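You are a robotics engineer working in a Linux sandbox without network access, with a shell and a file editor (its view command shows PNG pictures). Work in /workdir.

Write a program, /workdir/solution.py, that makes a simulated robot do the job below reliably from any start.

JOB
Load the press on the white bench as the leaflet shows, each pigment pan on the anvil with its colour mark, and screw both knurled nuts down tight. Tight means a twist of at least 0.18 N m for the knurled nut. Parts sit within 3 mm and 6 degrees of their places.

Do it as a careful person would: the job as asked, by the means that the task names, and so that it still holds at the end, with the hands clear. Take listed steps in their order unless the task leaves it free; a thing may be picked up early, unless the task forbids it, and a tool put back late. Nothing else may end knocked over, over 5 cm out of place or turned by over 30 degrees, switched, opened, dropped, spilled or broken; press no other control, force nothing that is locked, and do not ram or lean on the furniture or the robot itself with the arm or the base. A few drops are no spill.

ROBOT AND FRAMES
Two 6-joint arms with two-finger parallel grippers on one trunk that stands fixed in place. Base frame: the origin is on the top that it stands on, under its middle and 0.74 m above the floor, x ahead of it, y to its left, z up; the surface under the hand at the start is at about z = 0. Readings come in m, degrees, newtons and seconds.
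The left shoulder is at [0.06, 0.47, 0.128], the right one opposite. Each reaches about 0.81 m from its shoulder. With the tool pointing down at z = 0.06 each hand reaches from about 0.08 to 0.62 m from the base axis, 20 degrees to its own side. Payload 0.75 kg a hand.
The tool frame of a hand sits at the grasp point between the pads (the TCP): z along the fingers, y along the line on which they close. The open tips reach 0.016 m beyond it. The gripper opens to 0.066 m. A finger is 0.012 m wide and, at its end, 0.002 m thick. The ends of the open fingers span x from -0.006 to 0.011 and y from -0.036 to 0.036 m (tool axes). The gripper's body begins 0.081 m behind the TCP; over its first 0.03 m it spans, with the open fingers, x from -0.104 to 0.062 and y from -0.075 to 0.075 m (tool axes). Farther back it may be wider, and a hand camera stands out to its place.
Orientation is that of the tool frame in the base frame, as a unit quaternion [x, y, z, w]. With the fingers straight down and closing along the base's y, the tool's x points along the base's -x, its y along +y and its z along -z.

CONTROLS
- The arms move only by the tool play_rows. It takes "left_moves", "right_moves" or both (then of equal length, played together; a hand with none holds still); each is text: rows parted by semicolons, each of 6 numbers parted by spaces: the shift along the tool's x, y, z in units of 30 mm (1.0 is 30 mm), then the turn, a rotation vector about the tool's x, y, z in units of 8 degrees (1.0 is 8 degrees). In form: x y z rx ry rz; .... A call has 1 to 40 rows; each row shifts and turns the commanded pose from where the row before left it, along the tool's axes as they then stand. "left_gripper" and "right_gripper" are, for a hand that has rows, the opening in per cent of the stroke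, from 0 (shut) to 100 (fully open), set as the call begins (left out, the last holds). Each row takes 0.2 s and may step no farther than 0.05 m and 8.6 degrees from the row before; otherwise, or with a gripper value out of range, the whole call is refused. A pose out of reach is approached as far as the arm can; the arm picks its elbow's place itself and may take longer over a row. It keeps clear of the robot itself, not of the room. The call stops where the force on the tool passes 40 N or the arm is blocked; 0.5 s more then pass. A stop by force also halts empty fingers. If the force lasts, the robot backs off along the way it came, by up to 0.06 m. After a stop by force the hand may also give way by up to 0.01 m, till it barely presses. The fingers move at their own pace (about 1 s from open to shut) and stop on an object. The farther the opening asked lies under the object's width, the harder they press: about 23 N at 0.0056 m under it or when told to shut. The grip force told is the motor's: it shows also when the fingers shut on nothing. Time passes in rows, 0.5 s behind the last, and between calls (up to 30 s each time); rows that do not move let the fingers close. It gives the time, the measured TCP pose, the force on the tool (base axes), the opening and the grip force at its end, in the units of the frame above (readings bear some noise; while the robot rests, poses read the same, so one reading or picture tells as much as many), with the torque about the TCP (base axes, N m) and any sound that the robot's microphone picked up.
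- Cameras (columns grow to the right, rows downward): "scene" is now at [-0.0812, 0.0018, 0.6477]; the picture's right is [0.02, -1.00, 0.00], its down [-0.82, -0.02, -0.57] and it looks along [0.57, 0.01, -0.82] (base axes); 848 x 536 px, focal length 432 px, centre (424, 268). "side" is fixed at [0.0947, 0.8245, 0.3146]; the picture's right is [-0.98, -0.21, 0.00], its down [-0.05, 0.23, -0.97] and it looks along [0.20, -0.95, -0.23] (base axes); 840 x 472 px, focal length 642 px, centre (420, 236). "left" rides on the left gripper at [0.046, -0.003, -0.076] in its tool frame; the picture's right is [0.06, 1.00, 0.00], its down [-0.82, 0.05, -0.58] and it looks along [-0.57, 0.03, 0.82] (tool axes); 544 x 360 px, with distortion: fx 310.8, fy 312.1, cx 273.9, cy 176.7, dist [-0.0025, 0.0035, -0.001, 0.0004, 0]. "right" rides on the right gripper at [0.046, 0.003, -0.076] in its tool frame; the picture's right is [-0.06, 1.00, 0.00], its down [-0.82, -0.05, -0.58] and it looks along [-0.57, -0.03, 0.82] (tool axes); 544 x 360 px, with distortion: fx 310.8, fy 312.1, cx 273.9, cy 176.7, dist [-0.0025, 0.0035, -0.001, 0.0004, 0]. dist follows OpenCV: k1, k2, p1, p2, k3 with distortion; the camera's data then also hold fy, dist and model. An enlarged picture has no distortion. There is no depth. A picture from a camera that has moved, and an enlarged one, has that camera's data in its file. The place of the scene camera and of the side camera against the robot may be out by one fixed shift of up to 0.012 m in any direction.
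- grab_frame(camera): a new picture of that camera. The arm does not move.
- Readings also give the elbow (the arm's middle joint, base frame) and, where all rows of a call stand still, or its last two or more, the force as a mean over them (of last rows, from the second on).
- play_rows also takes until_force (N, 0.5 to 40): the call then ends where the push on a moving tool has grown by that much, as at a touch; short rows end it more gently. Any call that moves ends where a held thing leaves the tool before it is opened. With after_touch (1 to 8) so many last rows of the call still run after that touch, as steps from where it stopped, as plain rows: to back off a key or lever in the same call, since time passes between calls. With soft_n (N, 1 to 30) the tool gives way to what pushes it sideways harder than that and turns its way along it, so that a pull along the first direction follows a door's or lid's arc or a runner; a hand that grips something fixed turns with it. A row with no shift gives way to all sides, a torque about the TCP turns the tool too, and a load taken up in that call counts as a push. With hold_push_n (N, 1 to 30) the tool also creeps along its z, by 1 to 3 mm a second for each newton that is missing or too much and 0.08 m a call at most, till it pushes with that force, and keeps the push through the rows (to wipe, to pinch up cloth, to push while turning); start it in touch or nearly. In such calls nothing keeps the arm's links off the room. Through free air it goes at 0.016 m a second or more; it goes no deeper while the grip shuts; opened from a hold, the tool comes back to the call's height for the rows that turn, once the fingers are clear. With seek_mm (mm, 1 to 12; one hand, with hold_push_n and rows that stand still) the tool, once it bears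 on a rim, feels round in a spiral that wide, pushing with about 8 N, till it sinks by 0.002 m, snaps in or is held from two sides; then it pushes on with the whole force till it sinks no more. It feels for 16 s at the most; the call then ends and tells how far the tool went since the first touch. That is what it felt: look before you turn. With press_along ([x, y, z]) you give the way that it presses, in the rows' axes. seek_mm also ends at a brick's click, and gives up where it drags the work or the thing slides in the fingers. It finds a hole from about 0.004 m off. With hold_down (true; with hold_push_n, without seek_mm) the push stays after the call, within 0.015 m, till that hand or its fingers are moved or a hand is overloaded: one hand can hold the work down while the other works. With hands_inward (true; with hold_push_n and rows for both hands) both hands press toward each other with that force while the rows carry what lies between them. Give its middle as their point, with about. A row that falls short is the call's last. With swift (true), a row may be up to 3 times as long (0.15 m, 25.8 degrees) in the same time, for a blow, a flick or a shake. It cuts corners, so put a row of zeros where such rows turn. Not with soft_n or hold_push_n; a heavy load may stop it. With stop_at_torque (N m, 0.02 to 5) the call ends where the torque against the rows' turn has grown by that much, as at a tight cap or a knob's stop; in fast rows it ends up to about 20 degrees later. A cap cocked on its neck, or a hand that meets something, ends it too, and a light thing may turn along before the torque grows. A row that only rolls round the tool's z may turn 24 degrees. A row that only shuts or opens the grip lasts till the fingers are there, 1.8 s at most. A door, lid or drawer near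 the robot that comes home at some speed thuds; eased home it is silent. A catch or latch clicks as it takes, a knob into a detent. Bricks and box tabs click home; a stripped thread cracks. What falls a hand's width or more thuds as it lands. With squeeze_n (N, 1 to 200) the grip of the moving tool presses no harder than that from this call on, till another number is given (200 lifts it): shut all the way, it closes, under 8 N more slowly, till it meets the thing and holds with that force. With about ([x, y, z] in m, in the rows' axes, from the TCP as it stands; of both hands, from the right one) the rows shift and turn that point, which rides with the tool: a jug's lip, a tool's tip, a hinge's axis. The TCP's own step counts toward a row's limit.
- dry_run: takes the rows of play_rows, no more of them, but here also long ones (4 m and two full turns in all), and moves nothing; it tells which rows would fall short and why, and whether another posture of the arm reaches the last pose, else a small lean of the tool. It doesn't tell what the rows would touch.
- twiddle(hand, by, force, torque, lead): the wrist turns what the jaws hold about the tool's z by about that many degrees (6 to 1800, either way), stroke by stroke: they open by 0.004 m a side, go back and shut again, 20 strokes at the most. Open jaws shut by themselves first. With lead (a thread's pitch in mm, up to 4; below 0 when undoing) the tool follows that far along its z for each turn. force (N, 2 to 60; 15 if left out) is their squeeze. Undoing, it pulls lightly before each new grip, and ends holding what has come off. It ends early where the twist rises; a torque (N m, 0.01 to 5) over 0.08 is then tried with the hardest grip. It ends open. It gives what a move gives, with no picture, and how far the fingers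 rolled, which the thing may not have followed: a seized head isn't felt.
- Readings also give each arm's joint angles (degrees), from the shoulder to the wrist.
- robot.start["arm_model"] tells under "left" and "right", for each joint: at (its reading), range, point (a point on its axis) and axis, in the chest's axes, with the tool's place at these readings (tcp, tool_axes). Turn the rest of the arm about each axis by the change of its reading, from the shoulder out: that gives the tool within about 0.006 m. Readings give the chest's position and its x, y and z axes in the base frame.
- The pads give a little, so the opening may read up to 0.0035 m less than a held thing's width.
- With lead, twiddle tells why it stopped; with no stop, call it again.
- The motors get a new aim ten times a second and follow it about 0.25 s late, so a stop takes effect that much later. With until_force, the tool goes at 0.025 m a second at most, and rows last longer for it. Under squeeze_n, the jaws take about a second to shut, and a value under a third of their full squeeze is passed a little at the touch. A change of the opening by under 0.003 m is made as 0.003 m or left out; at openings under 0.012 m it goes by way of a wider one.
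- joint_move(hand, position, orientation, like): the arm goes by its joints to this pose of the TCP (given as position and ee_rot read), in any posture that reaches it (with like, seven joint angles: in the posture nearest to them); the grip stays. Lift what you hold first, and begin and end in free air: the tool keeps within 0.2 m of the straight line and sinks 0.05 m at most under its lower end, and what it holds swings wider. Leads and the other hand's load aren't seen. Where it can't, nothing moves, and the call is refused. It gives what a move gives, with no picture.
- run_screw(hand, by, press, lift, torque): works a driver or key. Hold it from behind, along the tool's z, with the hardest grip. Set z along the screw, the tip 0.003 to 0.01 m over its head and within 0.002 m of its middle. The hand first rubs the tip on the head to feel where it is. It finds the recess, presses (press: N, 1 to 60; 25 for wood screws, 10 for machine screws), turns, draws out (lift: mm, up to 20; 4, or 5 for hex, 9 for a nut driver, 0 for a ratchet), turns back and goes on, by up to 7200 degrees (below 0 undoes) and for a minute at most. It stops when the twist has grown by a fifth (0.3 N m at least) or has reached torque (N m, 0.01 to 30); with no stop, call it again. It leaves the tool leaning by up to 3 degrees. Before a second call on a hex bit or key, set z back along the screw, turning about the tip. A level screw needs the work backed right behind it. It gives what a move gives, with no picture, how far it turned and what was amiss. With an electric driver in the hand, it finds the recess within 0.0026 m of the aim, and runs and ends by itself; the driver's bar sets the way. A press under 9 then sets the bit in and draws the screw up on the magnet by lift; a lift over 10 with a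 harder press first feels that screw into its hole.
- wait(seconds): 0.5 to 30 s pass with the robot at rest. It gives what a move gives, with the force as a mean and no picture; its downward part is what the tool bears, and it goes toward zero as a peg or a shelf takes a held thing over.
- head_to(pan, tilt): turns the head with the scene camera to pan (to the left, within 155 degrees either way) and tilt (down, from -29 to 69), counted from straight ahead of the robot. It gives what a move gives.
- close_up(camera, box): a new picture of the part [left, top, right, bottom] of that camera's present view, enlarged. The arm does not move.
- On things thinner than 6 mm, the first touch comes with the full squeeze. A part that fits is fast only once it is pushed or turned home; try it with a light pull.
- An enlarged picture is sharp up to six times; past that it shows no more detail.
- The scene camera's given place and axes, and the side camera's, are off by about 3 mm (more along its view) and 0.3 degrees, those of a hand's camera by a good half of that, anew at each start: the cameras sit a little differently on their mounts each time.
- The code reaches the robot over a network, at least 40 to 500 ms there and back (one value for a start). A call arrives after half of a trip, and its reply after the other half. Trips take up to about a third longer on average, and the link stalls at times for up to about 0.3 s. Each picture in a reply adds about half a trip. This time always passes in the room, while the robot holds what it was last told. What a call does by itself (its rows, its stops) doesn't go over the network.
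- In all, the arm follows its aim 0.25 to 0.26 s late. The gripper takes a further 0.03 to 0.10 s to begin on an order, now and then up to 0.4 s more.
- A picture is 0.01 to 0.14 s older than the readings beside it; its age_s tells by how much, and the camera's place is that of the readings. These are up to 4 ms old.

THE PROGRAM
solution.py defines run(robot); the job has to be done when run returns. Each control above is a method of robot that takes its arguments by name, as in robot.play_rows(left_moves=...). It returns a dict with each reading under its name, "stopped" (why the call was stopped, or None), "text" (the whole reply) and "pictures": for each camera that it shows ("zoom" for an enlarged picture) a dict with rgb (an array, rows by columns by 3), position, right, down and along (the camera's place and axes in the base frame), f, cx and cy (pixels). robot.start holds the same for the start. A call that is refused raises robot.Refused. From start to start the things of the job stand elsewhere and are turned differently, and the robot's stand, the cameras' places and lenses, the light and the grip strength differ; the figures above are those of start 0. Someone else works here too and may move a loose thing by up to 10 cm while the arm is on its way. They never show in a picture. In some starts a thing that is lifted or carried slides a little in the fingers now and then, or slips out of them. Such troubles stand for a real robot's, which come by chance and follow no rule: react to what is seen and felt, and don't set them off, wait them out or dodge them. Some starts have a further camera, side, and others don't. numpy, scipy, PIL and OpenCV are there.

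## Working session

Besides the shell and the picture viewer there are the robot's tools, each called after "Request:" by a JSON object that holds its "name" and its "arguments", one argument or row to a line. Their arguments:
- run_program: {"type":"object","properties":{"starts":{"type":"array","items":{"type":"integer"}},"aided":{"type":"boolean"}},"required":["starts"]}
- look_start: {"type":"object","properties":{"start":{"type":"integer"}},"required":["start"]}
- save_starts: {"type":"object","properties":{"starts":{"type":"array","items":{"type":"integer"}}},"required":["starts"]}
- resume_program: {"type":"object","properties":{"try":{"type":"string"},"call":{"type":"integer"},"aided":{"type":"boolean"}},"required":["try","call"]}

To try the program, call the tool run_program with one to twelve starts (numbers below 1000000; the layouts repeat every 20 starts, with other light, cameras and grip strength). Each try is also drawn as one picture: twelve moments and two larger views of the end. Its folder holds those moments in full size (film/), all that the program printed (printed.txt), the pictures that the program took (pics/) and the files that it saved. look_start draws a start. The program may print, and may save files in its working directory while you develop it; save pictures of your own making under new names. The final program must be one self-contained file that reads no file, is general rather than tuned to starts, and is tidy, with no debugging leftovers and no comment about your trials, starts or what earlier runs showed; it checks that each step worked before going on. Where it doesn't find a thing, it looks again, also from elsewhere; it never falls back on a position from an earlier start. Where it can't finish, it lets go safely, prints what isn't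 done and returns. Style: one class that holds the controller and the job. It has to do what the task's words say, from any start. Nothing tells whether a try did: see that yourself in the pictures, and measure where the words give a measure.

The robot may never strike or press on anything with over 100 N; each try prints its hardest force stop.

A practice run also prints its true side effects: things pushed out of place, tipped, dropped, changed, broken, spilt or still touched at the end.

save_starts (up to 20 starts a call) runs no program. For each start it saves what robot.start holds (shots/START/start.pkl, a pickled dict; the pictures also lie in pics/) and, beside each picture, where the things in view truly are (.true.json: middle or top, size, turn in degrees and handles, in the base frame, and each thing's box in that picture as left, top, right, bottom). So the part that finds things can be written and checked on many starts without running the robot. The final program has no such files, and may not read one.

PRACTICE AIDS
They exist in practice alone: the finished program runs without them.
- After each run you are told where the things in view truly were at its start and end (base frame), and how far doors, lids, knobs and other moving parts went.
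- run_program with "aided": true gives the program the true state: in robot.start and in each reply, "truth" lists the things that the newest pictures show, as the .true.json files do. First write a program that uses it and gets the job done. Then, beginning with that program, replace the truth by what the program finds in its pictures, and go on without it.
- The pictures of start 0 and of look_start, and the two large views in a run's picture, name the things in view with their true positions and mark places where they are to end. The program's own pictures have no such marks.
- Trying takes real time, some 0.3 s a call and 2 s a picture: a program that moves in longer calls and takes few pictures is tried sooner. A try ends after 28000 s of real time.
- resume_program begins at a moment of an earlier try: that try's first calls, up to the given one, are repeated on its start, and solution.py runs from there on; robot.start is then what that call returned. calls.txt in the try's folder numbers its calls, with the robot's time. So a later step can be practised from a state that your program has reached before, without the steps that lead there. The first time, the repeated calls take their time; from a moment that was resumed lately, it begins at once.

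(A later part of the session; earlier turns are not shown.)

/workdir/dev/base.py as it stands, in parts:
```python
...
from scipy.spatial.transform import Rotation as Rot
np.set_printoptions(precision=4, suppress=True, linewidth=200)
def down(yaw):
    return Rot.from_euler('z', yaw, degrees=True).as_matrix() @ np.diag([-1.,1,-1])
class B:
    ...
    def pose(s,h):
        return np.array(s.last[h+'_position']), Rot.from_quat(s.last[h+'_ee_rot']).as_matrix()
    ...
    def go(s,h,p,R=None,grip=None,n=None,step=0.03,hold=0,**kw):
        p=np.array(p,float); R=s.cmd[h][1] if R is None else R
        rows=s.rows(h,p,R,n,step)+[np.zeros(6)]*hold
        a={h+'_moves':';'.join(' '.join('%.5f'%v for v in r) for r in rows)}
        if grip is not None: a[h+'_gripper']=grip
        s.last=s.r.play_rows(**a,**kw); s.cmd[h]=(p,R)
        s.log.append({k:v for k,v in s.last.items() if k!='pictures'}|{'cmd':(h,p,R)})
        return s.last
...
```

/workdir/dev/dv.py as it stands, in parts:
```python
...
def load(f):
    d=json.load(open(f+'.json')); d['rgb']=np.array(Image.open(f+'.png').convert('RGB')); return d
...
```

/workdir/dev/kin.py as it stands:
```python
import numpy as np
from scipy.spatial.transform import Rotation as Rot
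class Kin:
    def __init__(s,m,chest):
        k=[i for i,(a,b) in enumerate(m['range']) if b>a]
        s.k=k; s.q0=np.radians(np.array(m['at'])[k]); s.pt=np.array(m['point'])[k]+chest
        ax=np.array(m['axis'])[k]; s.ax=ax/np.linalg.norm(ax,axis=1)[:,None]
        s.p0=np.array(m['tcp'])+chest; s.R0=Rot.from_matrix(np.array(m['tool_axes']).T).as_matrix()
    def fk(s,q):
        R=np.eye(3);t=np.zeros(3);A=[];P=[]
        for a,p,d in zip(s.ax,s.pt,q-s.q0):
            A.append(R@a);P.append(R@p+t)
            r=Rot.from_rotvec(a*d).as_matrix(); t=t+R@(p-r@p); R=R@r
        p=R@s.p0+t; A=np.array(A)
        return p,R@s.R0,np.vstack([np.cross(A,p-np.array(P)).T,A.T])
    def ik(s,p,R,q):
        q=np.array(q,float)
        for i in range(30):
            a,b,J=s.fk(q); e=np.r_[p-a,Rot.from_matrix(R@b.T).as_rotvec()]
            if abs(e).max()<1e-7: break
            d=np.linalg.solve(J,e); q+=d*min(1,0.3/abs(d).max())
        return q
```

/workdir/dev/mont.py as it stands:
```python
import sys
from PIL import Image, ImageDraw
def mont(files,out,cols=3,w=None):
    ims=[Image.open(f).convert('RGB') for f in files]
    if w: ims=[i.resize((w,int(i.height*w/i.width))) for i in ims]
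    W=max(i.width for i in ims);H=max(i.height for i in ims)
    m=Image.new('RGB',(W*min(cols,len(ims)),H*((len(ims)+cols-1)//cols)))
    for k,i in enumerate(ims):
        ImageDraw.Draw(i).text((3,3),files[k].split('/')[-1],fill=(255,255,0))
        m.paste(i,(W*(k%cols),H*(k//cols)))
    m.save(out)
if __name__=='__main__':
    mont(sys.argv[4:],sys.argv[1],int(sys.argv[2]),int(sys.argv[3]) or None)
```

View /tmp/a.png

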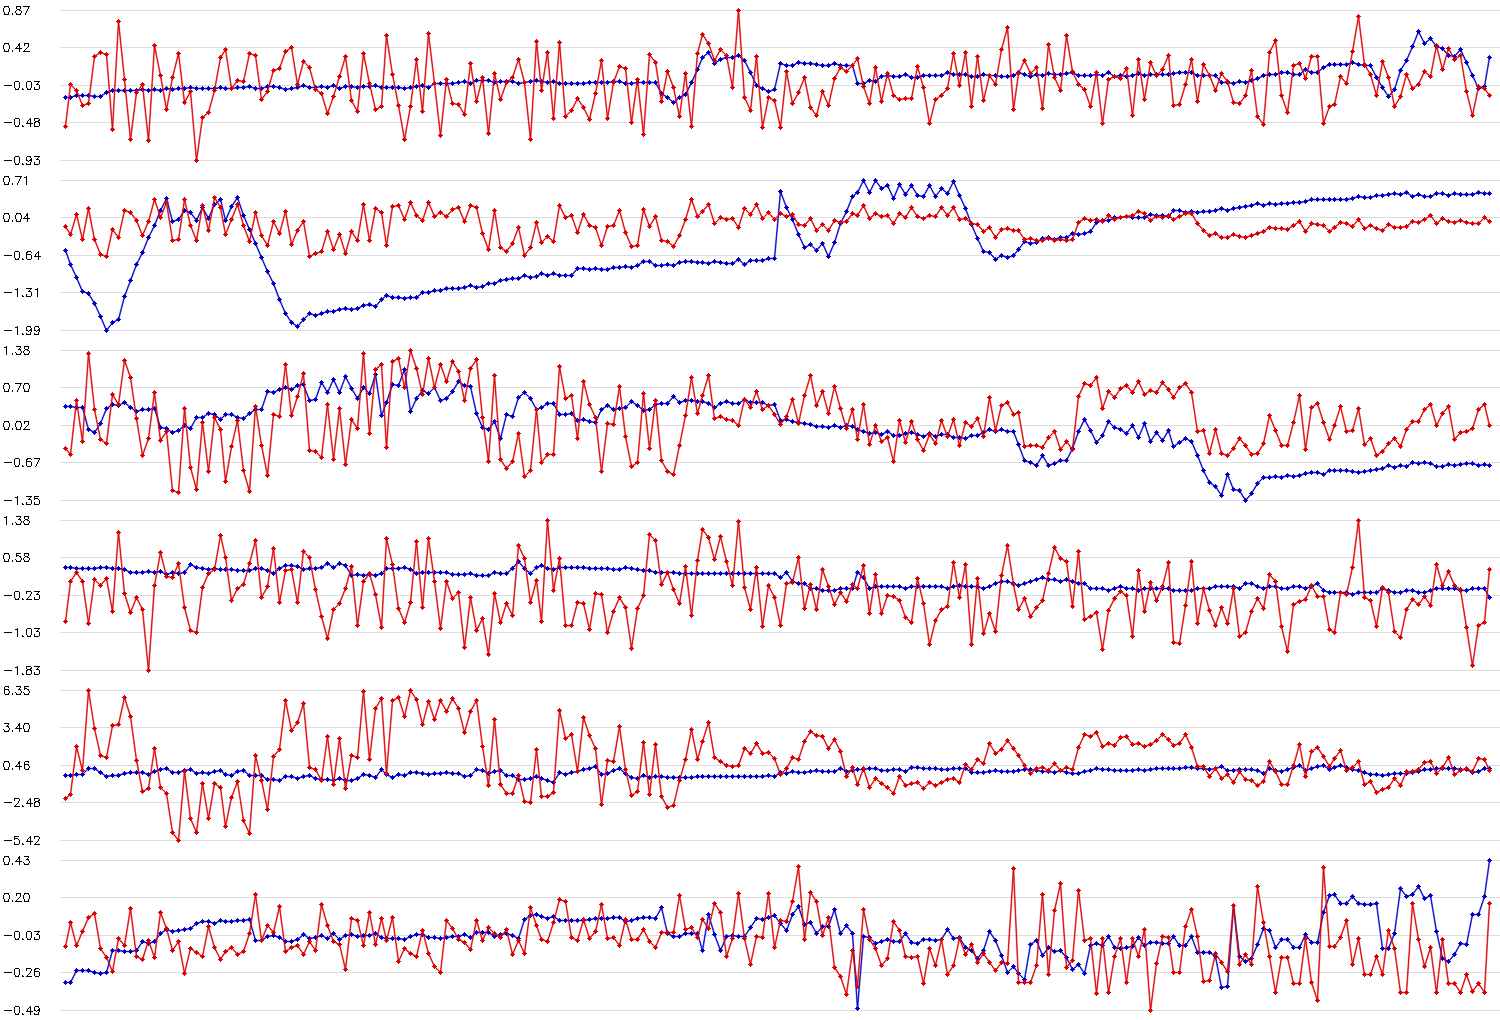

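```bash
cd /workdir && cat > /tmp/x.py <<'E'
def run(robot):
    b=B(robot); rng=np.random.default_rng(0)
    b.go('right',[0.25,-0.3,0.2],down(0)); h='left'
    K=Kin(robot.start['arm_model'][h],np.array([0,0,.128]))
    def path(poses,tag,hold=0):
        rows=[]
        for p,R in poses:
            rows+=b.rows(h,np.array(p),R); b.cmd[h]=(np.array(p),R)
        rows+=[np.zeros(6)]*hold
        b.last=robot.play_rows(left_moves=';'.join(' '.join('%.5f'%v for v in r) for r in rows))
        b.log.append({k:v for k,v in b.last.items() if k!='pictures'}|{'cmd':(h,p,R),'tag':tag})
    def err(P): return (b.pose(h)[0]-P)*1000
    for P in (np.array([0.27,0.0,0.13]),np.array([0.28,0.25,0.07])):
        R=down(0); up=np.array([0,0,.001])
        b.go(h,P+40*up,R,hold=2); b.go(h,P,R,hold=1); print('first',err(P))
        for k in range(4):
            path([(P+25*up,R),(P+25*up,R)]+[(P+z*up,R) for z in (20,15,10,6,3,0)],'rep'); print('rep',err(P))
        for k in range(3):
            path([(P,R)],'still',2); print('still',err(P))
        for k in range(8):
            path([(P-2*up*(k+1),R)],'down'); print('down',err(P-2*up*(k+1)))
        q0=K.ik(P,R,np.radians(np.array(b.last[h+'_joint angles'])[K.k]))
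        band=np.radians([0.35,1.1,0.6,0.3,0.3,0.3])
        C=P.copy()
        for k in range(6):
            q0=K.ik(C,R,q0)
            path([K.fk(q0+band*a)[:2] for a in (-2,-2,1.6,1.6,-1.3,-1.3,1.1,1.1,-.9,-.9,.5,0)],'dither'); print('dither',err(P),err(C))
            if k>=2: C=C-err(P)/1000
        T=P+np.array([.002,-.002,.002]); C=b.cmd[h][0].copy()
        for k in range(12):
            C=C-err(T)/1000*np.array([.8,.8,1]); path([(C,R)],'int'); print('int',err(T))
        for d in ([0,0,0],[1,0,0],[1,1,0],[1,1,1],[0,0,0],[0,0,-3],[0,0,0]):
            T=P+np.array(d)/1000
            try:
                b.last=robot.joint_move(hand=h,position=list(T),orientation=list(Rot.from_matrix(R).as_quat())); b.cmd[h]=(T,R); print('jm',err(T),b.last['time_s'])
            except robot.Refused as e: print(e)
        path([(P,R)],'still',2); print('still',err(P))
    pickle.dump((b.log,[],{k:v for k,v in robot.start.items() if k!='pictures'}),open('log.pkl','wb'))
E
cat dev/base.py dev/kin.py /tmp/x.py | sed 's/precision=4/precision=1/' > solution.py
```

```text
(no output)
```

Request:
{"name": "run_program", "arguments": {
  "starts": [5]
}}

```text
start 5: the program ran to its end; ended at 129 s after 87 calls; force stops 0; side effects: none; picture: runs/007_start5/film.png
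truly, at the start (base frame, m): three pan press middle [0.22, 0.0, 0.046], turned -17.0 degrees; pan of loose green pigment middle [0.266, 0.186, 0.015], turned -88.0 degrees; die collar middle [0.342, 0.332, 0.015], turned -88.0 degrees; pressing tile middle [0.422, 0.335, 0.014], turned -88.0 degrees; brass plunger middle [0.262, -0.19, 0.021], turned -90.0 degrees; pan of loose purple pigment middle [0.262, 0.33, 0.015], turned -88.0 degrees; die collar middle [0.344, 0.26, 0.015], turned -88.0 degrees; pressing tile middle [0.424, 0.263, 0.014], turned -88.0 degrees; brass plunger middle [0.262, -0.25, 0.021], turned -90.0 degrees; pan of loose orange pigment middle [0.264, 0.258, 0.015], turned -88.0 degrees; die collar middle [0.346, 0.188, 0.015], turned -88.0 degrees; pressing tile middle [0.426, 0.191, 0.014], turned -88.0 degrees; brass plunger middle [0.262, -0.31, 0.021], turned -90.0 degrees; guide plate middle [0.379, -0.25, 0.022], turned -90.0 degrees; pressure bar middle [0.447, -0.25, 0.018], turned -90.0 degrees; knurled nut middle [0.315, -0.21, 0.012], turned -90.0 degrees
truly, at the end (base frame, m): three pan press middle [0.22, 0.0, 0.046], turned -17.0 degrees; pan of loose green pigment middle [0.266, 0.186, 0.015], turned -88.0 degrees; die collar middle [0.342, 0.332, 0.015], turned -88.0 degrees; pressing tile middle [0.422, 0.335, 0.014], turned -88.0 degrees; brass plunger middle [0.262, -0.19, 0.021], turned -90.0 degrees; pan of loose purple pigment middle [0.262, 0.33, 0.015], turned -88.0 degrees; die collar middle [0.344, 0.26, 0.015], turned -88.0 degrees; pressing tile middle [0.424, 0.263, 0.014], turned -88.0 degrees; brass plunger middle [0.262, -0.25, 0.021], turned -90.0 degrees; pan of loose orange pigment middle [0.264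, 0.258, 0.015], turned -88.0 degrees; die collar middle [0.346, 0.188, 0.015], turned -88.0 degrees; pressing tile middle [0.426, 0.191, 0.014], turned -88.0 degrees; brass plunger middle [0.262, -0.31, 0.021], turned -90.0 degrees; guide plate middle [0.379, -0.25, 0.022], turned -90.0 degrees; pressure bar middle [0.447, -0.25, 0.018], turned -90.0 degrees; knurled nut middle [0.315, -0.21, 0.012], turned -90.0 degrees
first [ 1.7 -1.6 -0.6]
rep [ 1.4 -1.2 -1.8]
rep [ 1.1 -0.5 -3. ]
rep [ 1.4 -0.8 -2.5]
rep [ 1.3 -0.6 -3. ]
still [ 1.2 -0.6 -3. ]
still [ 1.1 -0.5 -3.1]
still [ 1.1 -0.4 -3.2]
down [ 1.4 -0.7 -1.6]
down [ 1.6 -1.1 -1.3]
down [ 1.   0.  -3.5]
down [ 1.1 -0.2 -1.7]
down [ 1.6 -1.  -0.1]
down [ 1.4 -1.1 -0.3]
down [ 1.5 -0.9  0.2]
down [ 1.3 -0.8  0.6]
dither [ 1.4  0.3 -5.3] [ 1.4  0.3 -5.3]
dither [ 1.1  0.3 -5. ] [ 1.1  0.3 -5. ]
dither [ 0.4  1.3 -4.4] [ 0.4  1.3 -4.4]
dither [ 0.8 -1.8  0.6] [ 1.2 -0.5 -3.8]
dither [ 0.8  1.3 -1.6] [ 2.   0.8 -5.4]
dither [ 0.2 -0.2  1.6] [ 2.2  0.6 -3.8]
int [-1.2  0.8  1.3]
int [-1.1  0.6  1.6]
int [-1.   0.5  1.7]
int [-0.6 -0.1  0.1]
int [-0.5 -0.3  0. ]
int [-0.1 -0.4 -0.1]
int [ 0.5 -0.2 -0.2]
int [ 0.6 -0.2 -0.3]
int [ 0.6 -0.2 -0.3]
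int [ 0.7 -0.3 -0.4]
int [ 0.7 -0.3 -0.9]
int [ 0.6 -0.2 -1. ]
jm [  0.7   1.3 -10.4] 59.8
jm [ -0.6   1.2 -10.5] 60.7
jm [ -0.6   0.2 -10.5] 61.5
jm [ -0.6   0.3 -11.5] 62.4
jm [  0.4   1.3 -10.6] 63.3
jm [ 0.6  0.9 -7.6] 64.2
jm [  0.6   0.9 -10.7] 65.0
still [  0.5   1.  -10.8]
first [-0.7  0.3 -1. ]
rep [-1.   0.7 -0.9]
rep [-0.9  0.8  0.1]
rep [-0.7  0.6  0. ]
rep [-0.9  0.8  0.1]
still [-1.   1.  -0.2]
still [-0.9  1.2 -0.4]
still [-1.   1.3 -0.6]
down [-1.   1.1 -0.3]
down [-0.5  0.7  0.2]
down [-0.1  0.3  0.5]
down [-0.8  0.9 -0. ]
down [-0.8  0.9 -0. ]
down [-0.5  0.7  0.2]
down [-0.6  0.9 -0.4]
down [-0.6  0.7 -0.2]
dither [-1.6  1.7 -2.6] [-1.6  1.7 -2.6]
dither [-2.3  2.7 -4.9] [-2.3  2.7 -4.9]
dither [-2.2  2.1 -3.8] [-2.2  2.1 -3.8]
dither [-0.3  1.2 -1.3] [-2.5  3.3 -5.1]
dither [-0.7 -0.8  1.3] [-3.2  2.5 -3.8]
dither [ 2.1 -0.1 -0.2] [-1.1  2.4 -4. ]
int [-0.6  1.4 -2. ]
int [-1.3  1.9 -1.7]
int [-0.8  0.   0.8]
int [-0.7 -0.2  1. ]
int [-0.5 -0.3  1.2]
int [-0.3 -0.5  1.2]
int [ 0.7 -1.5  0.7]
int [ 1.2 -1.9  0.7]
int [ 1.1 -1.4 -0.1]
int [-0.  -0.3 -1.3]
int [ 0.2  0.1 -1.4]
int [ 0.3  0.5 -1.3]
jm [-0.4  0.9 -4.2] 122.5
jm [-1.5  0.9 -4.6] 123.4
jm [-1.6  0.  -4.6] 124.3
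jm [-1.6  0.1 -5.6] 125.1
jm [-0.7  1.2 -4.6] 126.0
jm [-0.3  0.7 -2.2] 126.8
jm [-0.6  1.  -5.4] 127.7
still [-0.7  1.1 -5.5]
```

```bash
cd /workdir/dev && cat > an4.py <<'E'
import sys; sys.path.insert(0,'/workdir/dev')
from kin import *; import pickle
np.set_printoptions(precision=2, suppress=True, linewidth=200,formatter={'float':lambda v:'%6.2f'%v})
L,shots,s=pickle.load(open(sys.argv[1]+'/log.pkl','rb'))
K=Kin(s['arm_model']['left'],np.array([0,0,.128]))
qp=None
for l in L:
    if 'tag' not in l: continue
    qr=np.radians(np.array(l['left_joint angles'])[K.k])
    q=K.ik(np.array(l['left_position']),Rot.from_quat(l['left_ee_rot']).as_matrix(),qr); c=K.ik(*l['cmd'][1:],qr)
    if qp is None: qp=q
    print('%6s'%l['tag'],np.degrees(q-c),np.degrees(q-qp),np.degrees(q-qr)); qp=q
E
python3 an4.py ../runs/007_start5 | head -70
```

```text
   rep [ -0.04   0.95  -1.29  -0.13   0.91  -0.15] [  0.00   0.00   0.00   0.00   0.00   0.00] [ -0.02  -0.05  -0.01   0.01  -0.05  -0.07]
   rep [ -0.00   0.95  -1.07  -0.22   0.89  -0.11] [  0.03   0.01   0.22  -0.09  -0.02   0.04] [  0.02  -0.04   0.01  -0.09   0.04  -0.03]
   rep [ -0.04   0.96  -1.17  -0.18   0.89  -0.03] [ -0.04   0.00  -0.10   0.05  -0.01   0.08] [ -0.02   0.06   0.01   0.06  -0.07  -0.06]
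   rep [ -0.04   0.91  -0.99  -0.18   0.75  -0.03] [  0.00  -0.05   0.18  -0.00  -0.13   0.00] [ -0.01   0.01   0.09   0.06  -0.10  -0.05]
 still [ -0.03   0.90  -0.97  -0.18   0.75  -0.02] [  0.01  -0.01   0.02   0.00  -0.01   0.01] [ -0.00  -0.00   0.01   0.06  -0.01  -0.04]
 still [ -0.00   0.96  -1.05  -0.22   0.87   0.01] [  0.02   0.06  -0.08  -0.05   0.13   0.03] [  0.02   0.06  -0.08   0.01   0.12  -0.02]
 still [ -0.01   0.93  -0.99  -0.22   0.84   0.00] [ -0.00  -0.02   0.06  -0.00  -0.04  -0.00] [  0.01   0.04  -0.12   0.01   0.08  -0.02]
  down [ -0.02   0.79  -1.05  -0.23   0.78  -0.01] [ -0.01  -0.12   0.28  -0.01  -0.42  -0.01] [  0.00  -0.08   0.16   0.00  -0.14  -0.03]
  down [ -0.02   0.89  -1.29  -0.23   0.92  -0.01] [ -0.00   0.14   0.09  -0.00  -0.23  -0.00] [  0.00   0.05  -0.05   0.00   0.04  -0.04]
  down [ -0.02   0.84  -0.77  -0.22   0.71  -0.00] [  0.01  -0.02   0.84   0.01  -0.57   0.01] [  0.01   0.03  -0.11   0.01   0.07  -0.03]
  down [ -0.03   0.77  -1.00  -0.18   0.90  -0.02] [ -0.02  -0.03   0.09   0.05  -0.17  -0.02] [ -0.01   0.00  -0.01   0.06   0.01  -0.05]
  down [ -0.04   0.75  -1.27  -0.19   0.94  -0.03] [ -0.01   0.02   0.04  -0.01  -0.32  -0.01] [ -0.02   0.02  -0.07   0.05  -0.01  -0.06]
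  down [  0.02   0.71  -1.17  -0.29   0.83   0.04] [  0.07   0.00   0.41  -0.10  -0.46   0.07] [  0.04   0.02  -0.06  -0.05   0.03   0.02]
  down [  0.00   0.66  -1.18  -0.29   0.89   0.03] [ -0.02  -0.00   0.29  -0.00  -0.29  -0.02] [  0.02   0.02  -0.06  -0.05   0.04  -0.00]
  down [  0.02   0.61  -1.16  -0.29   0.93   0.04] [  0.02  -0.01   0.32  -0.00  -0.31   0.02] [  0.04   0.01  -0.04  -0.05   0.02   0.02]
dither [ -0.05   0.70  -0.19  -0.28   0.12   0.08] [ -0.06  -0.21  -1.57   0.01   2.04   0.04] [ -0.03   0.00   0.09   0.06  -0.04   0.06]
dither [  0.06   0.58  -0.04  -0.49  -0.00   0.09] [  0.11  -0.12   0.15  -0.21  -0.12   0.01] [  0.09  -0.01   0.03  -0.05   0.04  -0.03]
dither [  0.07   0.40   0.15  -0.43   0.13  -0.02] [  0.00  -0.18   0.19   0.06   0.14  -0.11] [ -0.01   0.01  -0.08  -0.09   0.07   0.05]
dither [  0.09   0.53  -0.18  -0.50  -0.06   0.34] [  0.13   0.34  -1.54  -0.07   0.80   0.46] [  0.02  -0.16   0.29  -0.06  -0.23   0.12]
dither [ -0.11   0.73  -0.22  -0.33   0.22   0.13] [ -0.21  -0.29   0.93   0.17  -0.18  -0.21] [  0.01   0.05   0.01   0.01  -0.01   0.00]
dither [ -0.08   0.74  -0.54  -0.43   0.49  -0.18] [  0.17   0.21  -0.97  -0.10   0.72  -0.17] [ -0.02  -0.04   0.04   0.01  -0.10  -0.07]
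   int [ -0.03   0.21   0.12  -0.40  -0.00  -0.13] [ -0.03  -0.04  -0.26   0.03  -0.06  -0.03] [  0.05   0.02   0.09   0.04  -0.06  -0.10]
   int [  0.04   0.00   0.17  -0.40   0.15  -0.07] [ -0.00   0.06  -0.15   0.00   0.10  -0.00] [  0.05  -0.03   0.03   0.04  -0.06  -0.10]
   int [  0.08  -0.28   0.33  -0.35   0.17  -0.02] [ -0.02  -0.06   0.09   0.05  -0.13  -0.02] [  0.02  -0.09   0.12  -0.01  -0.19  -0.13]
   int [  0.16  -0.08  -0.02  -0.44   0.54   0.18] [  0.02   0.39  -0.36  -0.09   0.18   0.14] [  0.05  -0.00  -0.04  -0.10   0.09   0.01]
   int [  0.20  -0.15   0.09  -0.40   0.38   0.21] [ -0.02  -0.04   0.08   0.05  -0.15  -0.02] [  0.03  -0.04   0.04  -0.06  -0.06  -0.01]
   int [  0.19  -0.17   0.14  -0.35   0.25   0.21] [ -0.05  -0.03   0.07   0.05  -0.14  -0.05] [ -0.03  -0.07   0.11  -0.01  -0.10   0.04]
   int [  0.15  -0.08   0.03  -0.35   0.27   0.16] [ -0.07   0.02  -0.01  -0.00  -0.01  -0.07] [  0.00  -0.05   0.10  -0.01  -0.11  -0.03]
   int [  0.10   0.01  -0.08  -0.35   0.29   0.12] [ -0.01   0.01  -0.00  -0.00  -0.01  -0.01] [ -0.01  -0.04   0.10  -0.01  -0.12  -0.04]
   int [  0.06   0.10  -0.18  -0.35   0.29   0.07] [  0.00   0.00   0.00   0.00   0.00   0.00] [ -0.01  -0.04   0.10  -0.01  -0.12  -0.04]
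   int [  0.02   0.23  -0.32  -0.35   0.31   0.03] [ -0.01   0.04  -0.04  -0.00   0.01  -0.01] [ -0.01  -0.10   0.15  -0.01  -0.11  -0.05]
   int [ -0.01   0.45  -0.52  -0.40   0.40   0.00] [  0.02   0.10  -0.08  -0.05   0.08   0.02] [  0.01  -0.00  -0.12  -0.06   0.07  -0.03]
   int [ -0.05   0.54  -0.49  -0.40   0.28  -0.04] [  0.01  -0.03   0.08   0.00  -0.04   0.01] [  0.01  -0.04  -0.04  -0.06   0.03  -0.02]
 still [ -0.02   1.12   0.14  -0.20   0.03  -0.01] [ -0.01   0.06   2.16   0.20  -1.26  -0.01] [  0.00   0.02  -0.08  -0.06   0.07   0.07]
   rep [  0.09   0.13   0.04  -0.09   0.23   0.14] [-20.81 -35.04  62.94   0.10 -28.78 -20.80] [ -0.01  -0.01   0.06   0.04  -0.11  -0.03]
   rep [  0.07   0.03  -0.05  -0.10   0.43   0.00] [ -0.03  -0.11  -0.09  -0.00   0.20  -0.14] [  0.06  -0.02   0.06   0.04  -0.01  -0.07]
   rep [  0.06   0.08  -0.10  -0.09   0.42   0.12] [ -0.00   0.06  -0.05   0.00  -0.01   0.11] [  0.06  -0.06   0.01   0.04  -0.01   0.05]
   rep [  0.06   0.03  -0.05  -0.09   0.43   0.12] [  0.00  -0.06   0.05   0.00   0.01   0.00] [  0.06  -0.02  -0.04   0.04  -0.01   0.05]
 still [  0.00   0.07  -0.04  -0.00   0.46   0.00] [ -0.06   0.04   0.01   0.09   0.02  -0.11] [ -0.00   0.02  -0.02   0.13   0.02  -0.07]
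 still [ -0.04   0.08  -0.01  -0.00   0.41  -0.04] [ -0.04   0.01   0.03  -0.00  -0.04  -0.04] [ -0.04   0.03   0.01   0.13  -0.03  -0.11]
 still [ -0.04   0.08   0.04  -0.00   0.37  -0.04] [ -0.00  -0.00   0.05   0.00  -0.05  -0.00] [ -0.04   0.03  -0.04   0.13  -0.07  -0.11]
  down [  0.04   0.02   0.04  -0.10   0.34   0.09] [  0.08   0.16   0.19  -0.09  -0.43   0.13] [  0.04  -0.01   0.05   0.04   0.00   0.02]
  down [  0.03   0.07  -0.14  -0.10   0.47   0.08] [ -0.01   0.27   0.01  -0.00  -0.28  -0.01] [  0.02  -0.04  -0.05   0.04   0.02   0.01]
  down [  0.03   0.14  -0.28  -0.10   0.55   0.08] [ -0.00   0.28   0.04  -0.00  -0.32   0.00] [  0.02   0.04  -0.01   0.04   0.00   0.01]
  down [  0.04   0.04  -0.04  -0.10   0.41   0.09] [  0.01   0.12   0.42  -0.00  -0.54   0.01] [  0.04  -0.04  -0.09   0.04   0.06   0.02]
  down [ -0.01   0.08  -0.10  -0.00   0.51  -0.01] [ -0.05   0.27   0.12   0.10  -0.31  -0.11] [ -0.01   0.04   0.03   0.13   0.05  -0.08]
  down [ -0.03   0.12  -0.19  -0.00   0.56  -0.03] [ -0.01   0.26   0.08   0.00  -0.35  -0.01] [ -0.03  -0.00   0.02   0.13   0.00  -0.10]
  down [  0.01   0.11  -0.04  -0.10   0.34   0.07] [  0.04   0.22   0.33  -0.10  -0.63   0.09] [  0.01   0.02   0.05   0.04  -0.02  -0.00]
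  down [  0.04   0.11  -0.09  -0.10   0.39   0.10] [  0.03   0.23   0.12  -0.00  -0.36   0.03] [  0.04   0.05  -0.03   0.04   0.02   0.02]
dither [ -0.01   0.17   0.38   0.00  -0.06   0.10] [ -0.05  -1.72  -0.98   0.10   2.78   0.01] [ -0.12  -0.07   0.09   0.03  -0.00  -0.07]
dither [ -0.05   0.41   0.61  -0.00  -0.21  -0.17] [ -0.04   0.24   0.23  -0.00  -0.15  -0.27] [  0.05  -0.03   0.02  -0.07   0.05   0.07]
dither [  0.06   0.33   0.46  -0.09  -0.06   0.23] [  0.12  -0.08  -0.15  -0.09   0.15   0.39] [  0.06  -0.02  -0.02  -0.06  -0.10   0.06]
dither [ -0.10   0.32   0.76  -0.00  -0.27   0.01] [ -0.18   0.11  -0.71   0.09   0.67  -0.23] [ -0.02  -0.00   0.07   0.03  -0.12   0.03]
dither [  0.09   0.19   0.62   0.00  -0.00   0.09] [  0.31  -0.08  -0.48   0.00   0.57   0.19] [  0.09   0.01  -0.01  -0.06  -0.06   0.12]
dither [ -0.06   0.48   0.31  -0.19   0.02   0.04] [ -0.35   0.41  -0.17  -0.19  -0.24  -0.25] [  0.04  -0.08   0.02  -0.06   0.00   0.08]
   int [ -0.17   0.53   0.69  -0.10  -0.33  -0.12] [  0.10   0.00  -0.05   0.10   0.13   0.05] [  0.05  -0.07  -0.03   0.04   0.03   0.03]
   int [ -0.22   0.56   1.04  -0.09  -0.38  -0.17] [  0.03   0.02  -0.09   0.00   0.39   0.03] [ -0.03  -0.06  -0.01   0.04   0.02  -0.04]
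   int [ -0.10   0.44   0.99  -0.09  -0.22  -0.06] [  0.18   0.03  -0.60   0.00   0.57   0.18] [  0.05   0.07  -0.01   0.04  -0.02   0.03]
   int [  0.04   0.25   1.00  -0.18  -0.12   0.13] [  0.06  -0.03  -0.01  -0.09  -0.04   0.11] [  0.02   0.04   0.09  -0.05  -0.06   0.14]
   int [  0.12   0.12   0.90  -0.18   0.11   0.21] [ -0.01   0.02  -0.06  -0.00   0.05  -0.01] [  0.00  -0.04   0.02  -0.05  -0.01   0.13]
   int [  0.15  -0.02   0.81  -0.09   0.26   0.20] [ -0.05  -0.00  -0.00   0.09  -0.08  -0.10] [ -0.05  -0.04   0.02   0.04   0.01   0.03]
   int [  0.23  -0.02   0.65  -0.09   0.10   0.16] [  0.00   0.10  -0.01  -0.00  -0.41  -0.11] [  0.05   0.05   0.01   0.04   0.00  -0.08]
   int [  0.30   0.13   0.31  -0.09   0.13   0.23] [ -0.01   0.01  -0.02  -0.00  -0.16  -0.01] [  0.04   0.07  -0.01   0.04  -0.06  -0.09]
   int [  0.27   0.32   0.09  -0.00   0.07   0.16] [ -0.10  -0.04   0.23   0.09  -0.27  -0.15] [ -0.06  -0.07   0.02   0.13  -0.03  -0.14]
   int [  0.35   0.58   0.07  -0.09   0.08   0.29] [  0.05   0.01   0.26  -0.09  -0.03   0.10] [ -0.01   0.03   0.08   0.04  -0.05  -0.04]
   int [  0.31   0.73   0.20  -0.09  -0.20   0.24] [ -0.08  -0.01   0.04  -0.00  -0.03  -0.08] [  0.01   0.02   0.02   0.04  -0.08  -0.02]
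   int [  0.27   0.88   0.30  -0.19  -0.37   0.25] [ -0.01   0.00  -0.02  -0.09   0.10   0.04] [ -0.00   0.02  -0.00  -0.06   0.03   0.12]
 still [  0.05   0.76   0.31  -0.19  -0.42   0.04] [  0.05  -0.10   1.53  -0.00  -1.59   0.06] [  0.05  -0.08   0.02  -0.06  -0.06   0.07]
```

```bash
cd /workdir/dev && cat > an5.py <<'E'
import json,glob,numpy as np,pickle
for n in range(20):
    T={}
    for f in glob.glob(f'../shots/{n}/pics/*.true.json'):
        d=json.load(open(f))
        for t in (d if isinstance(d,list) else d['things']): T[t['name']]=t
    s=pickle.load(open(f'../shots/{n}/start.pkl','rb'))
    p=T['three pan press'];c=np.array(p['centre'][:2])*1000;a=np.radians(p['yaw']);u=np.array([np.cos(a),np.sin(a)])
    o='%2d (%3d,%4d) yaw %4d '%(n,*c,p['yaw'])
    for S in ((60,470),(60,-470)):
        r=c-S; ang=np.degrees(np.arccos(abs(r@u)/np.linalg.norm(r)))
        o+=' | '+' '.join('%3d'%np.linalg.norm(c+x*u-S) for x in (-86,-48,0,48,86))+' ax-rad %2d'%ang
    print(o,'side' in s['pictures'], s['arm_model']['left']['point'][1], [k for k in T if not any(w in k for w in('pan','collar','tile','plunger','plate','bar','nut'))])
E
python3 an5.py; cd ..; python3 dev/mont.py /tmp/a.png 4 424 $(for i in $(seq 0 19); do echo shots/$i/pics/000_scene.png; done)
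```

```text
 0 (297, -35) yaw  151  | 629 597 557 519 490 ax-rad 35 | 502 497 495 498 503 ax-rad 89 True [0.06, 0.47, 0.0] []
 1 (287, -91) yaw  -18  | 553 575 605 637 663 ax-rad 49 | 430 433 441 454 468 ax-rad 77 True [0.06, 0.47, 0.0] []
 2 (310,  37) yaw -107  | 445 468 499 533 562 ax-rad 47 | 650 612 565 517 480 ax-rad  9 True [0.06, 0.47, 0.0] []
 3 (279,  58) yaw -147  | 467 464 466 473 481 ax-rad 84 | 644 611 571 532 503 ax-rad 34 True [0.06, 0.47, 0.0] []
 4 (220, -41) yaw  144  | 606 574 535 497 469 ax-rad 36 | 442 447 457 472 488 ax-rad 74 True [0.06, 0.47, 0.0] []
 5 (220,   0) yaw  -17  | 451 470 496 526 551 ax-rad 54 | 501 497 496 500 506 ax-rad 88 True [0.06, 0.47, 0.0] []
 6 (240,  -6) yaw -162  | 520 513 508 508 512 ax-rad 87 | 556 529 497 468 448 ax-rad 50 True [0.06, 0.47, 0.0] []
 7 (337,  82) yaw  126  | 562 524 476 428 390 ax-rad  0 | 583 597 617 641 661 ax-rad 62 True [0.06, 0.47, 0.0] []
 8 (308, 119) yaw  -18  | 364 392 429 469 501 ax-rad 36 | 637 636 639 644 651 ax-rad 85 True [0.06, 0.47, 0.0] []
 9 (372, -26) yaw  130  | 671 633 585 538 500 ax-rad  7 | 527 532 542 556 570 ax-rad 75 True [0.06, 0.47, 0.0] []
10 (310, -78) yaw   89  | 680 645 602 559 526 ax-rad 25 | 394 424 464 506 540 ax-rad 31 True [0.06, 0.47, 0.0] []
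11 (178, -74) yaw  126  | 636 600 556 513 479 ax-rad 23 | 367 385 413 444 470 ax-rad 52 True [0.06, 0.47, 0.0] []
12 (327,  40) yaw  -63  | 420 458 506 553 591 ax-rad  4 | 629 604 575 549 530 ax-rad 54 True [0.06, 0.47, 0.0] []
13 (377, -41) yaw    6  | 569 582 601 623 643 ax-rad 64 | 479 502 533 566 594 ax-rad 47 True [0.06, 0.47, 0.0] []
14 (383,  61) yaw -153  | 544 532 521 513 511 ax-rad 78 | 696 662 621 581 550 ax-rad 31 True [0.06, 0.47, 0.0] []
15 (328,  42) yaw  125  | 590 552 504 457 419 ax-rad  2 | 543 557 577 601 622 ax-rad 62 True [0.06, 0.47, 0.0] []
16 (353, -76) yaw   -7  | 574 593 619 648 672 ax-rad 54 | 454 469 491 516 538 ax-rad 60 True [0.06, 0.47, 0.0] []
17 (382,  29) yaw   25  | 536 538 546 557 568 ax-rad 78 | 523 553 593 635 668 ax-rad 32 True [0.06, 0.47, 0.0] []
18 (266, -73) yaw -163  | 592 585 580 579 581 ax-rad 86 | 511 482 447 415 391 ax-rad 45 True [0.06, 0.47, 0.0] []
19 (326,  14) yaw  151  | 603 569 527 487 456 ax-rad 30 | 558 554 552 554 559 ax-rad 89 True [0.06, 0.47, 0.0] []
```

View /tmp/a.png

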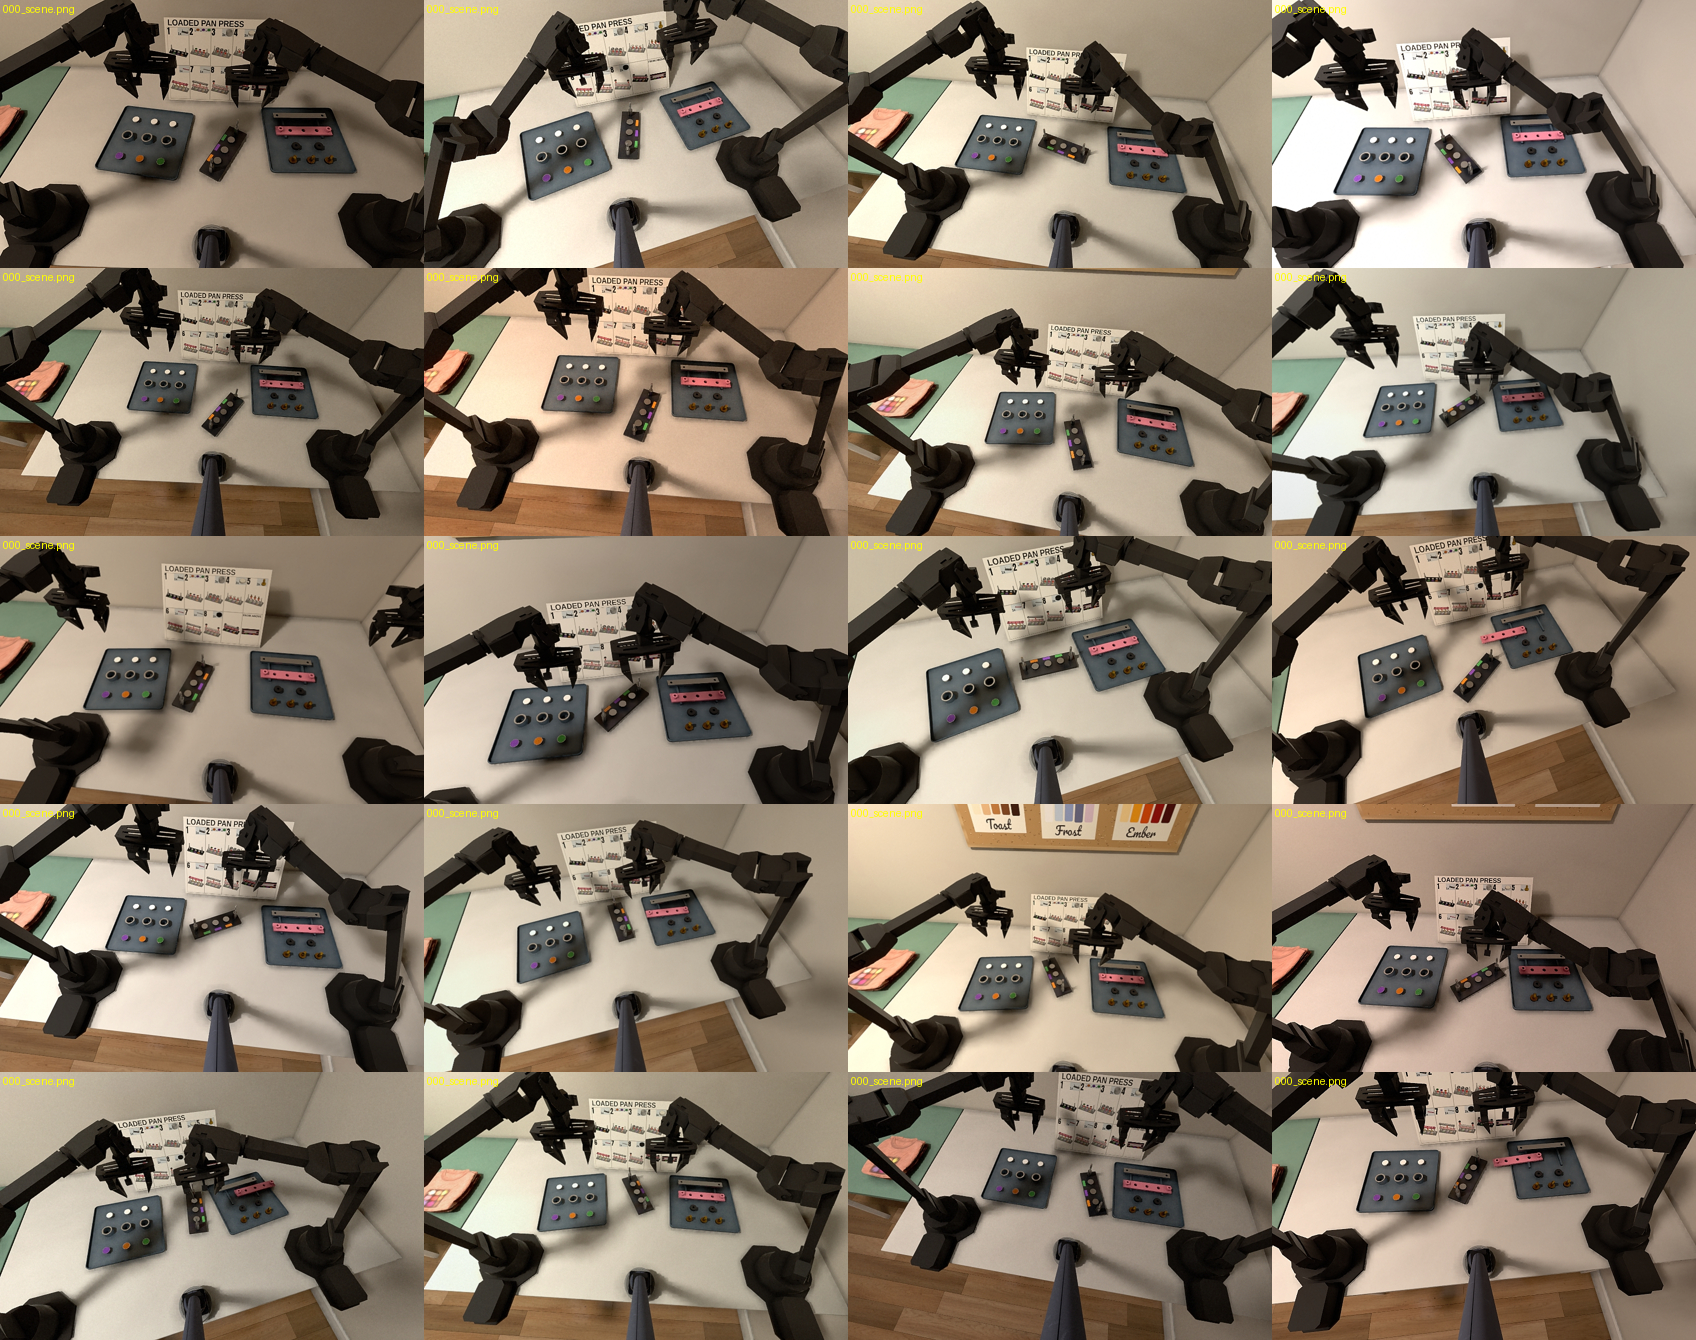

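```bash
cd /workdir/dev && cat > truth.py <<'E'
import json,glob,numpy as np,pickle
def truth(n):
    T=[]
    for f in sorted(glob.glob(f'/workdir/shots/{n%20}/pics/*.true.json')):
        d=json.load(open(f))
        for t in (d if isinstance(d,list) else d['things']):
            if not any(u['name']==t['name'] and u['centre']==t['centre'] for u in T): T.append(t)
    return T
E
python3 - <<'E'
from truth import *
for n in range(20):
    T=truth(n); print(n,len(T),[(t['name'].split()[-2 if 'pigment' in t['name'] else -1],[int(c*1000) for c in t['centre'][:2]],int(t['yaw']),t['tilt'],t['foot_top_z'][0]) for t in T if any(w in t['name'] for w in ('pigment','plate','bar'))])
E
cd ..; python3 dev/mont.py /tmp/a.png 2 848 $(for i in 1 11 16 19; do echo shots/$i/pics/000_scene.png; done)
```

```text
0 16 [('green', [248, 177], -97, 0, 0.013), ('purple', [265, 320], -97, 0, 0.013), ('orange', [257, 248], -97, 0, 0.013), ('plate', [389, -322], -89, 0, 0.013), ('bar', [457, -321], -89, 0, 0.013)]
1 16 [('green', [208, 81], -82, 0, 0.013), ('purple', [190, 223], -82, 0, 0.013), ('orange', [199, 152], -82, 0, 0.013), ('plate', [330, -411], -85, 0, 0.013), ('bar', [397, -405], -85, 0, 0.013)]
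2 16 [('green', [222, 252], -90, 0, 0.013), ('purple', [222, 396], -90, 0, 0.013), ('orange', [222, 324], -90, 0, 0.013), ('plate', [332, -294], -90, 0, 0.013), ('bar', [400, -294], -90, 0, 0.013)]
3 16 [('green', [212, 257], -97, 0, 0.013), ('purple', [228, 400], -97, 0, 0.013), ('orange', [220, 329], -97, 0, 0.013), ('plate', [335, -264], -93, 0, 0.013), ('bar', [402, -268], -93, 0, 0.013)]
4 16 [('green', [269, 169], -92, 0, 0.013), ('purple', [273, 313], -92, 0, 0.013), ('orange', [271, 241], -92, 0, 0.013), ('plate', [376, -311], -92, 0, 0.013), ('bar', [444, -314], -92, 0, 0.013)]
5 16 [('green', [266, 186], -88, 0, 0.013), ('purple', [262, 330], -88, 0, 0.013), ('orange', [264, 258], -88, 0, 0.013), ('plate', [379, -250], -90, 0, 0.013), ('bar', [447, -250], -90, 0, 0.013)]
6 16 [('green', [263, 164], -82, 0, 0.013), ('purple', [243, 307], -82, 0, 0.013), ('orange', [253, 235], -82, 0, 0.013), ('plate', [378, -315], -94, 0, 0.013), ('bar', [445, -319], -94, 0, 0.013)]
7 16 [('green', [279, 285], -88, 0, 0.013), ('purple', [273, 428], -88, 0, 0.013), ('orange', [276, 357], -88, 0, 0.013), ('plate', [384, -208], -87, 0, 0.013), ('bar', [452, -204], -87, 0, 0.013)]
8 16 [('green', [248, 284], -84, 0, 0.013), ('purple', [234, 428], -84, 0, 0.013), ('orange', [241, 356], -84, 0, 0.013), ('plate', [376, -232], -91, 0, 0.013), ('bar', [444, -233], -91, 0, 0.013)]
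9 16 [('green', [268, 178], -91, 0, 0.013), ('purple', [271, 322], -91, 0, 0.013), ('orange', [270, 250], -91, 0, 0.013), ('plate', [373, -303], -93, 0, 0.013), ('bar', [441, -306], -93, 0, 0.013)]
10 16 [('green', [210, 129], -83, 0, 0.013), ('purple', [193, 272], -83, 0, 0.013), ('orange', [201, 200], -83, 0, 0.013), ('plate', [323, -349], -88, 0, 0.013), ('bar', [391, -347], -88, 0, 0.013)]
11 16 [('green', [211, 141], -84, 0, 0.013), ('purple', [197, 284], -84, 0, 0.013), ('orange', [204, 212], -84, 0, 0.013), ('plate', [331, -235], 89, 0, 0.013), ('bar', [397, -350], -90, 0, 0.013)]
12 16 [('green', [226, 252], -89, 0, 0.013), ('purple', [223, 396], -89, 0, 0.013), ('orange', [225, 324], -89, 0, 0.013), ('plate', [335, -298], -88, 0, 0.013), ('bar', [402, -295], -88, 0, 0.013)]
13 16 [('green', [250, 185], -84, 0, 0.013), ('purple', [235, 328], -84, 0, 0.013), ('orange', [242, 257], -84, 0, 0.013), ('plate', [372, -268], 85, 0, 0.013), ('bar', [444, -306], -90, 0, 0.013)]
14 16 [('green', [263, 230], -83, 0, 0.013), ('purple', [246, 373], -83, 0, 0.013), ('orange', [255, 302], -83, 0, 0.013), ('plate', [385, -243], -91, 0, 0.013), ('bar', [453, -244], -91, 0, 0.013)]
15 16 [('green', [269, 261], -92, 0, 0.013), ('purple', [273, 405], -92, 0, 0.013), ('orange', [271, 333], -92, 0, 0.013), ('plate', [380, -223], -89, 0, 0.013), ('bar', [448, -221], -89, 0, 0.013)]
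16 16 [('green', [261, 138], -91, 0, 0.013), ('purple', [264, 282], -91, 0, 0.013), ('orange', [263, 210], -91, 0, 0.013), ('plate', [401, -375], 94, 0, 0.013), ('bar', [445, -301], -84, 0, 0.013)]
17 16 [('green', [262, 220], -80, 0, 0.013), ('purple', [237, 362], -80, 0, 0.013), ('orange', [249, 291], -80, 0, 0.013), ('plate', [377, -259], -92, 0, 0.013), ('bar', [445, -262], -92, 0, 0.013)]
18 16 [('green', [215, 180], -91, 0, 0.013), ('purple', [217, 324], -91, 0, 0.013), ('orange', [216, 252], -91, 0, 0.013), ('plate', [329, -300], -90, 0, 0.013), ('bar', [397, -300], -90, 0, 0.013)]
19 16 [('green', [261, 211], -94, 0, 0.013), ('purple', [272, 355], -94, 0, 0.013), ('orange', [267, 283], -94, 0, 0.013), ('plate', [392, -191], -86, 0, 0.013), ('bar', [447, -300], -90, 0, 0.013)]
```

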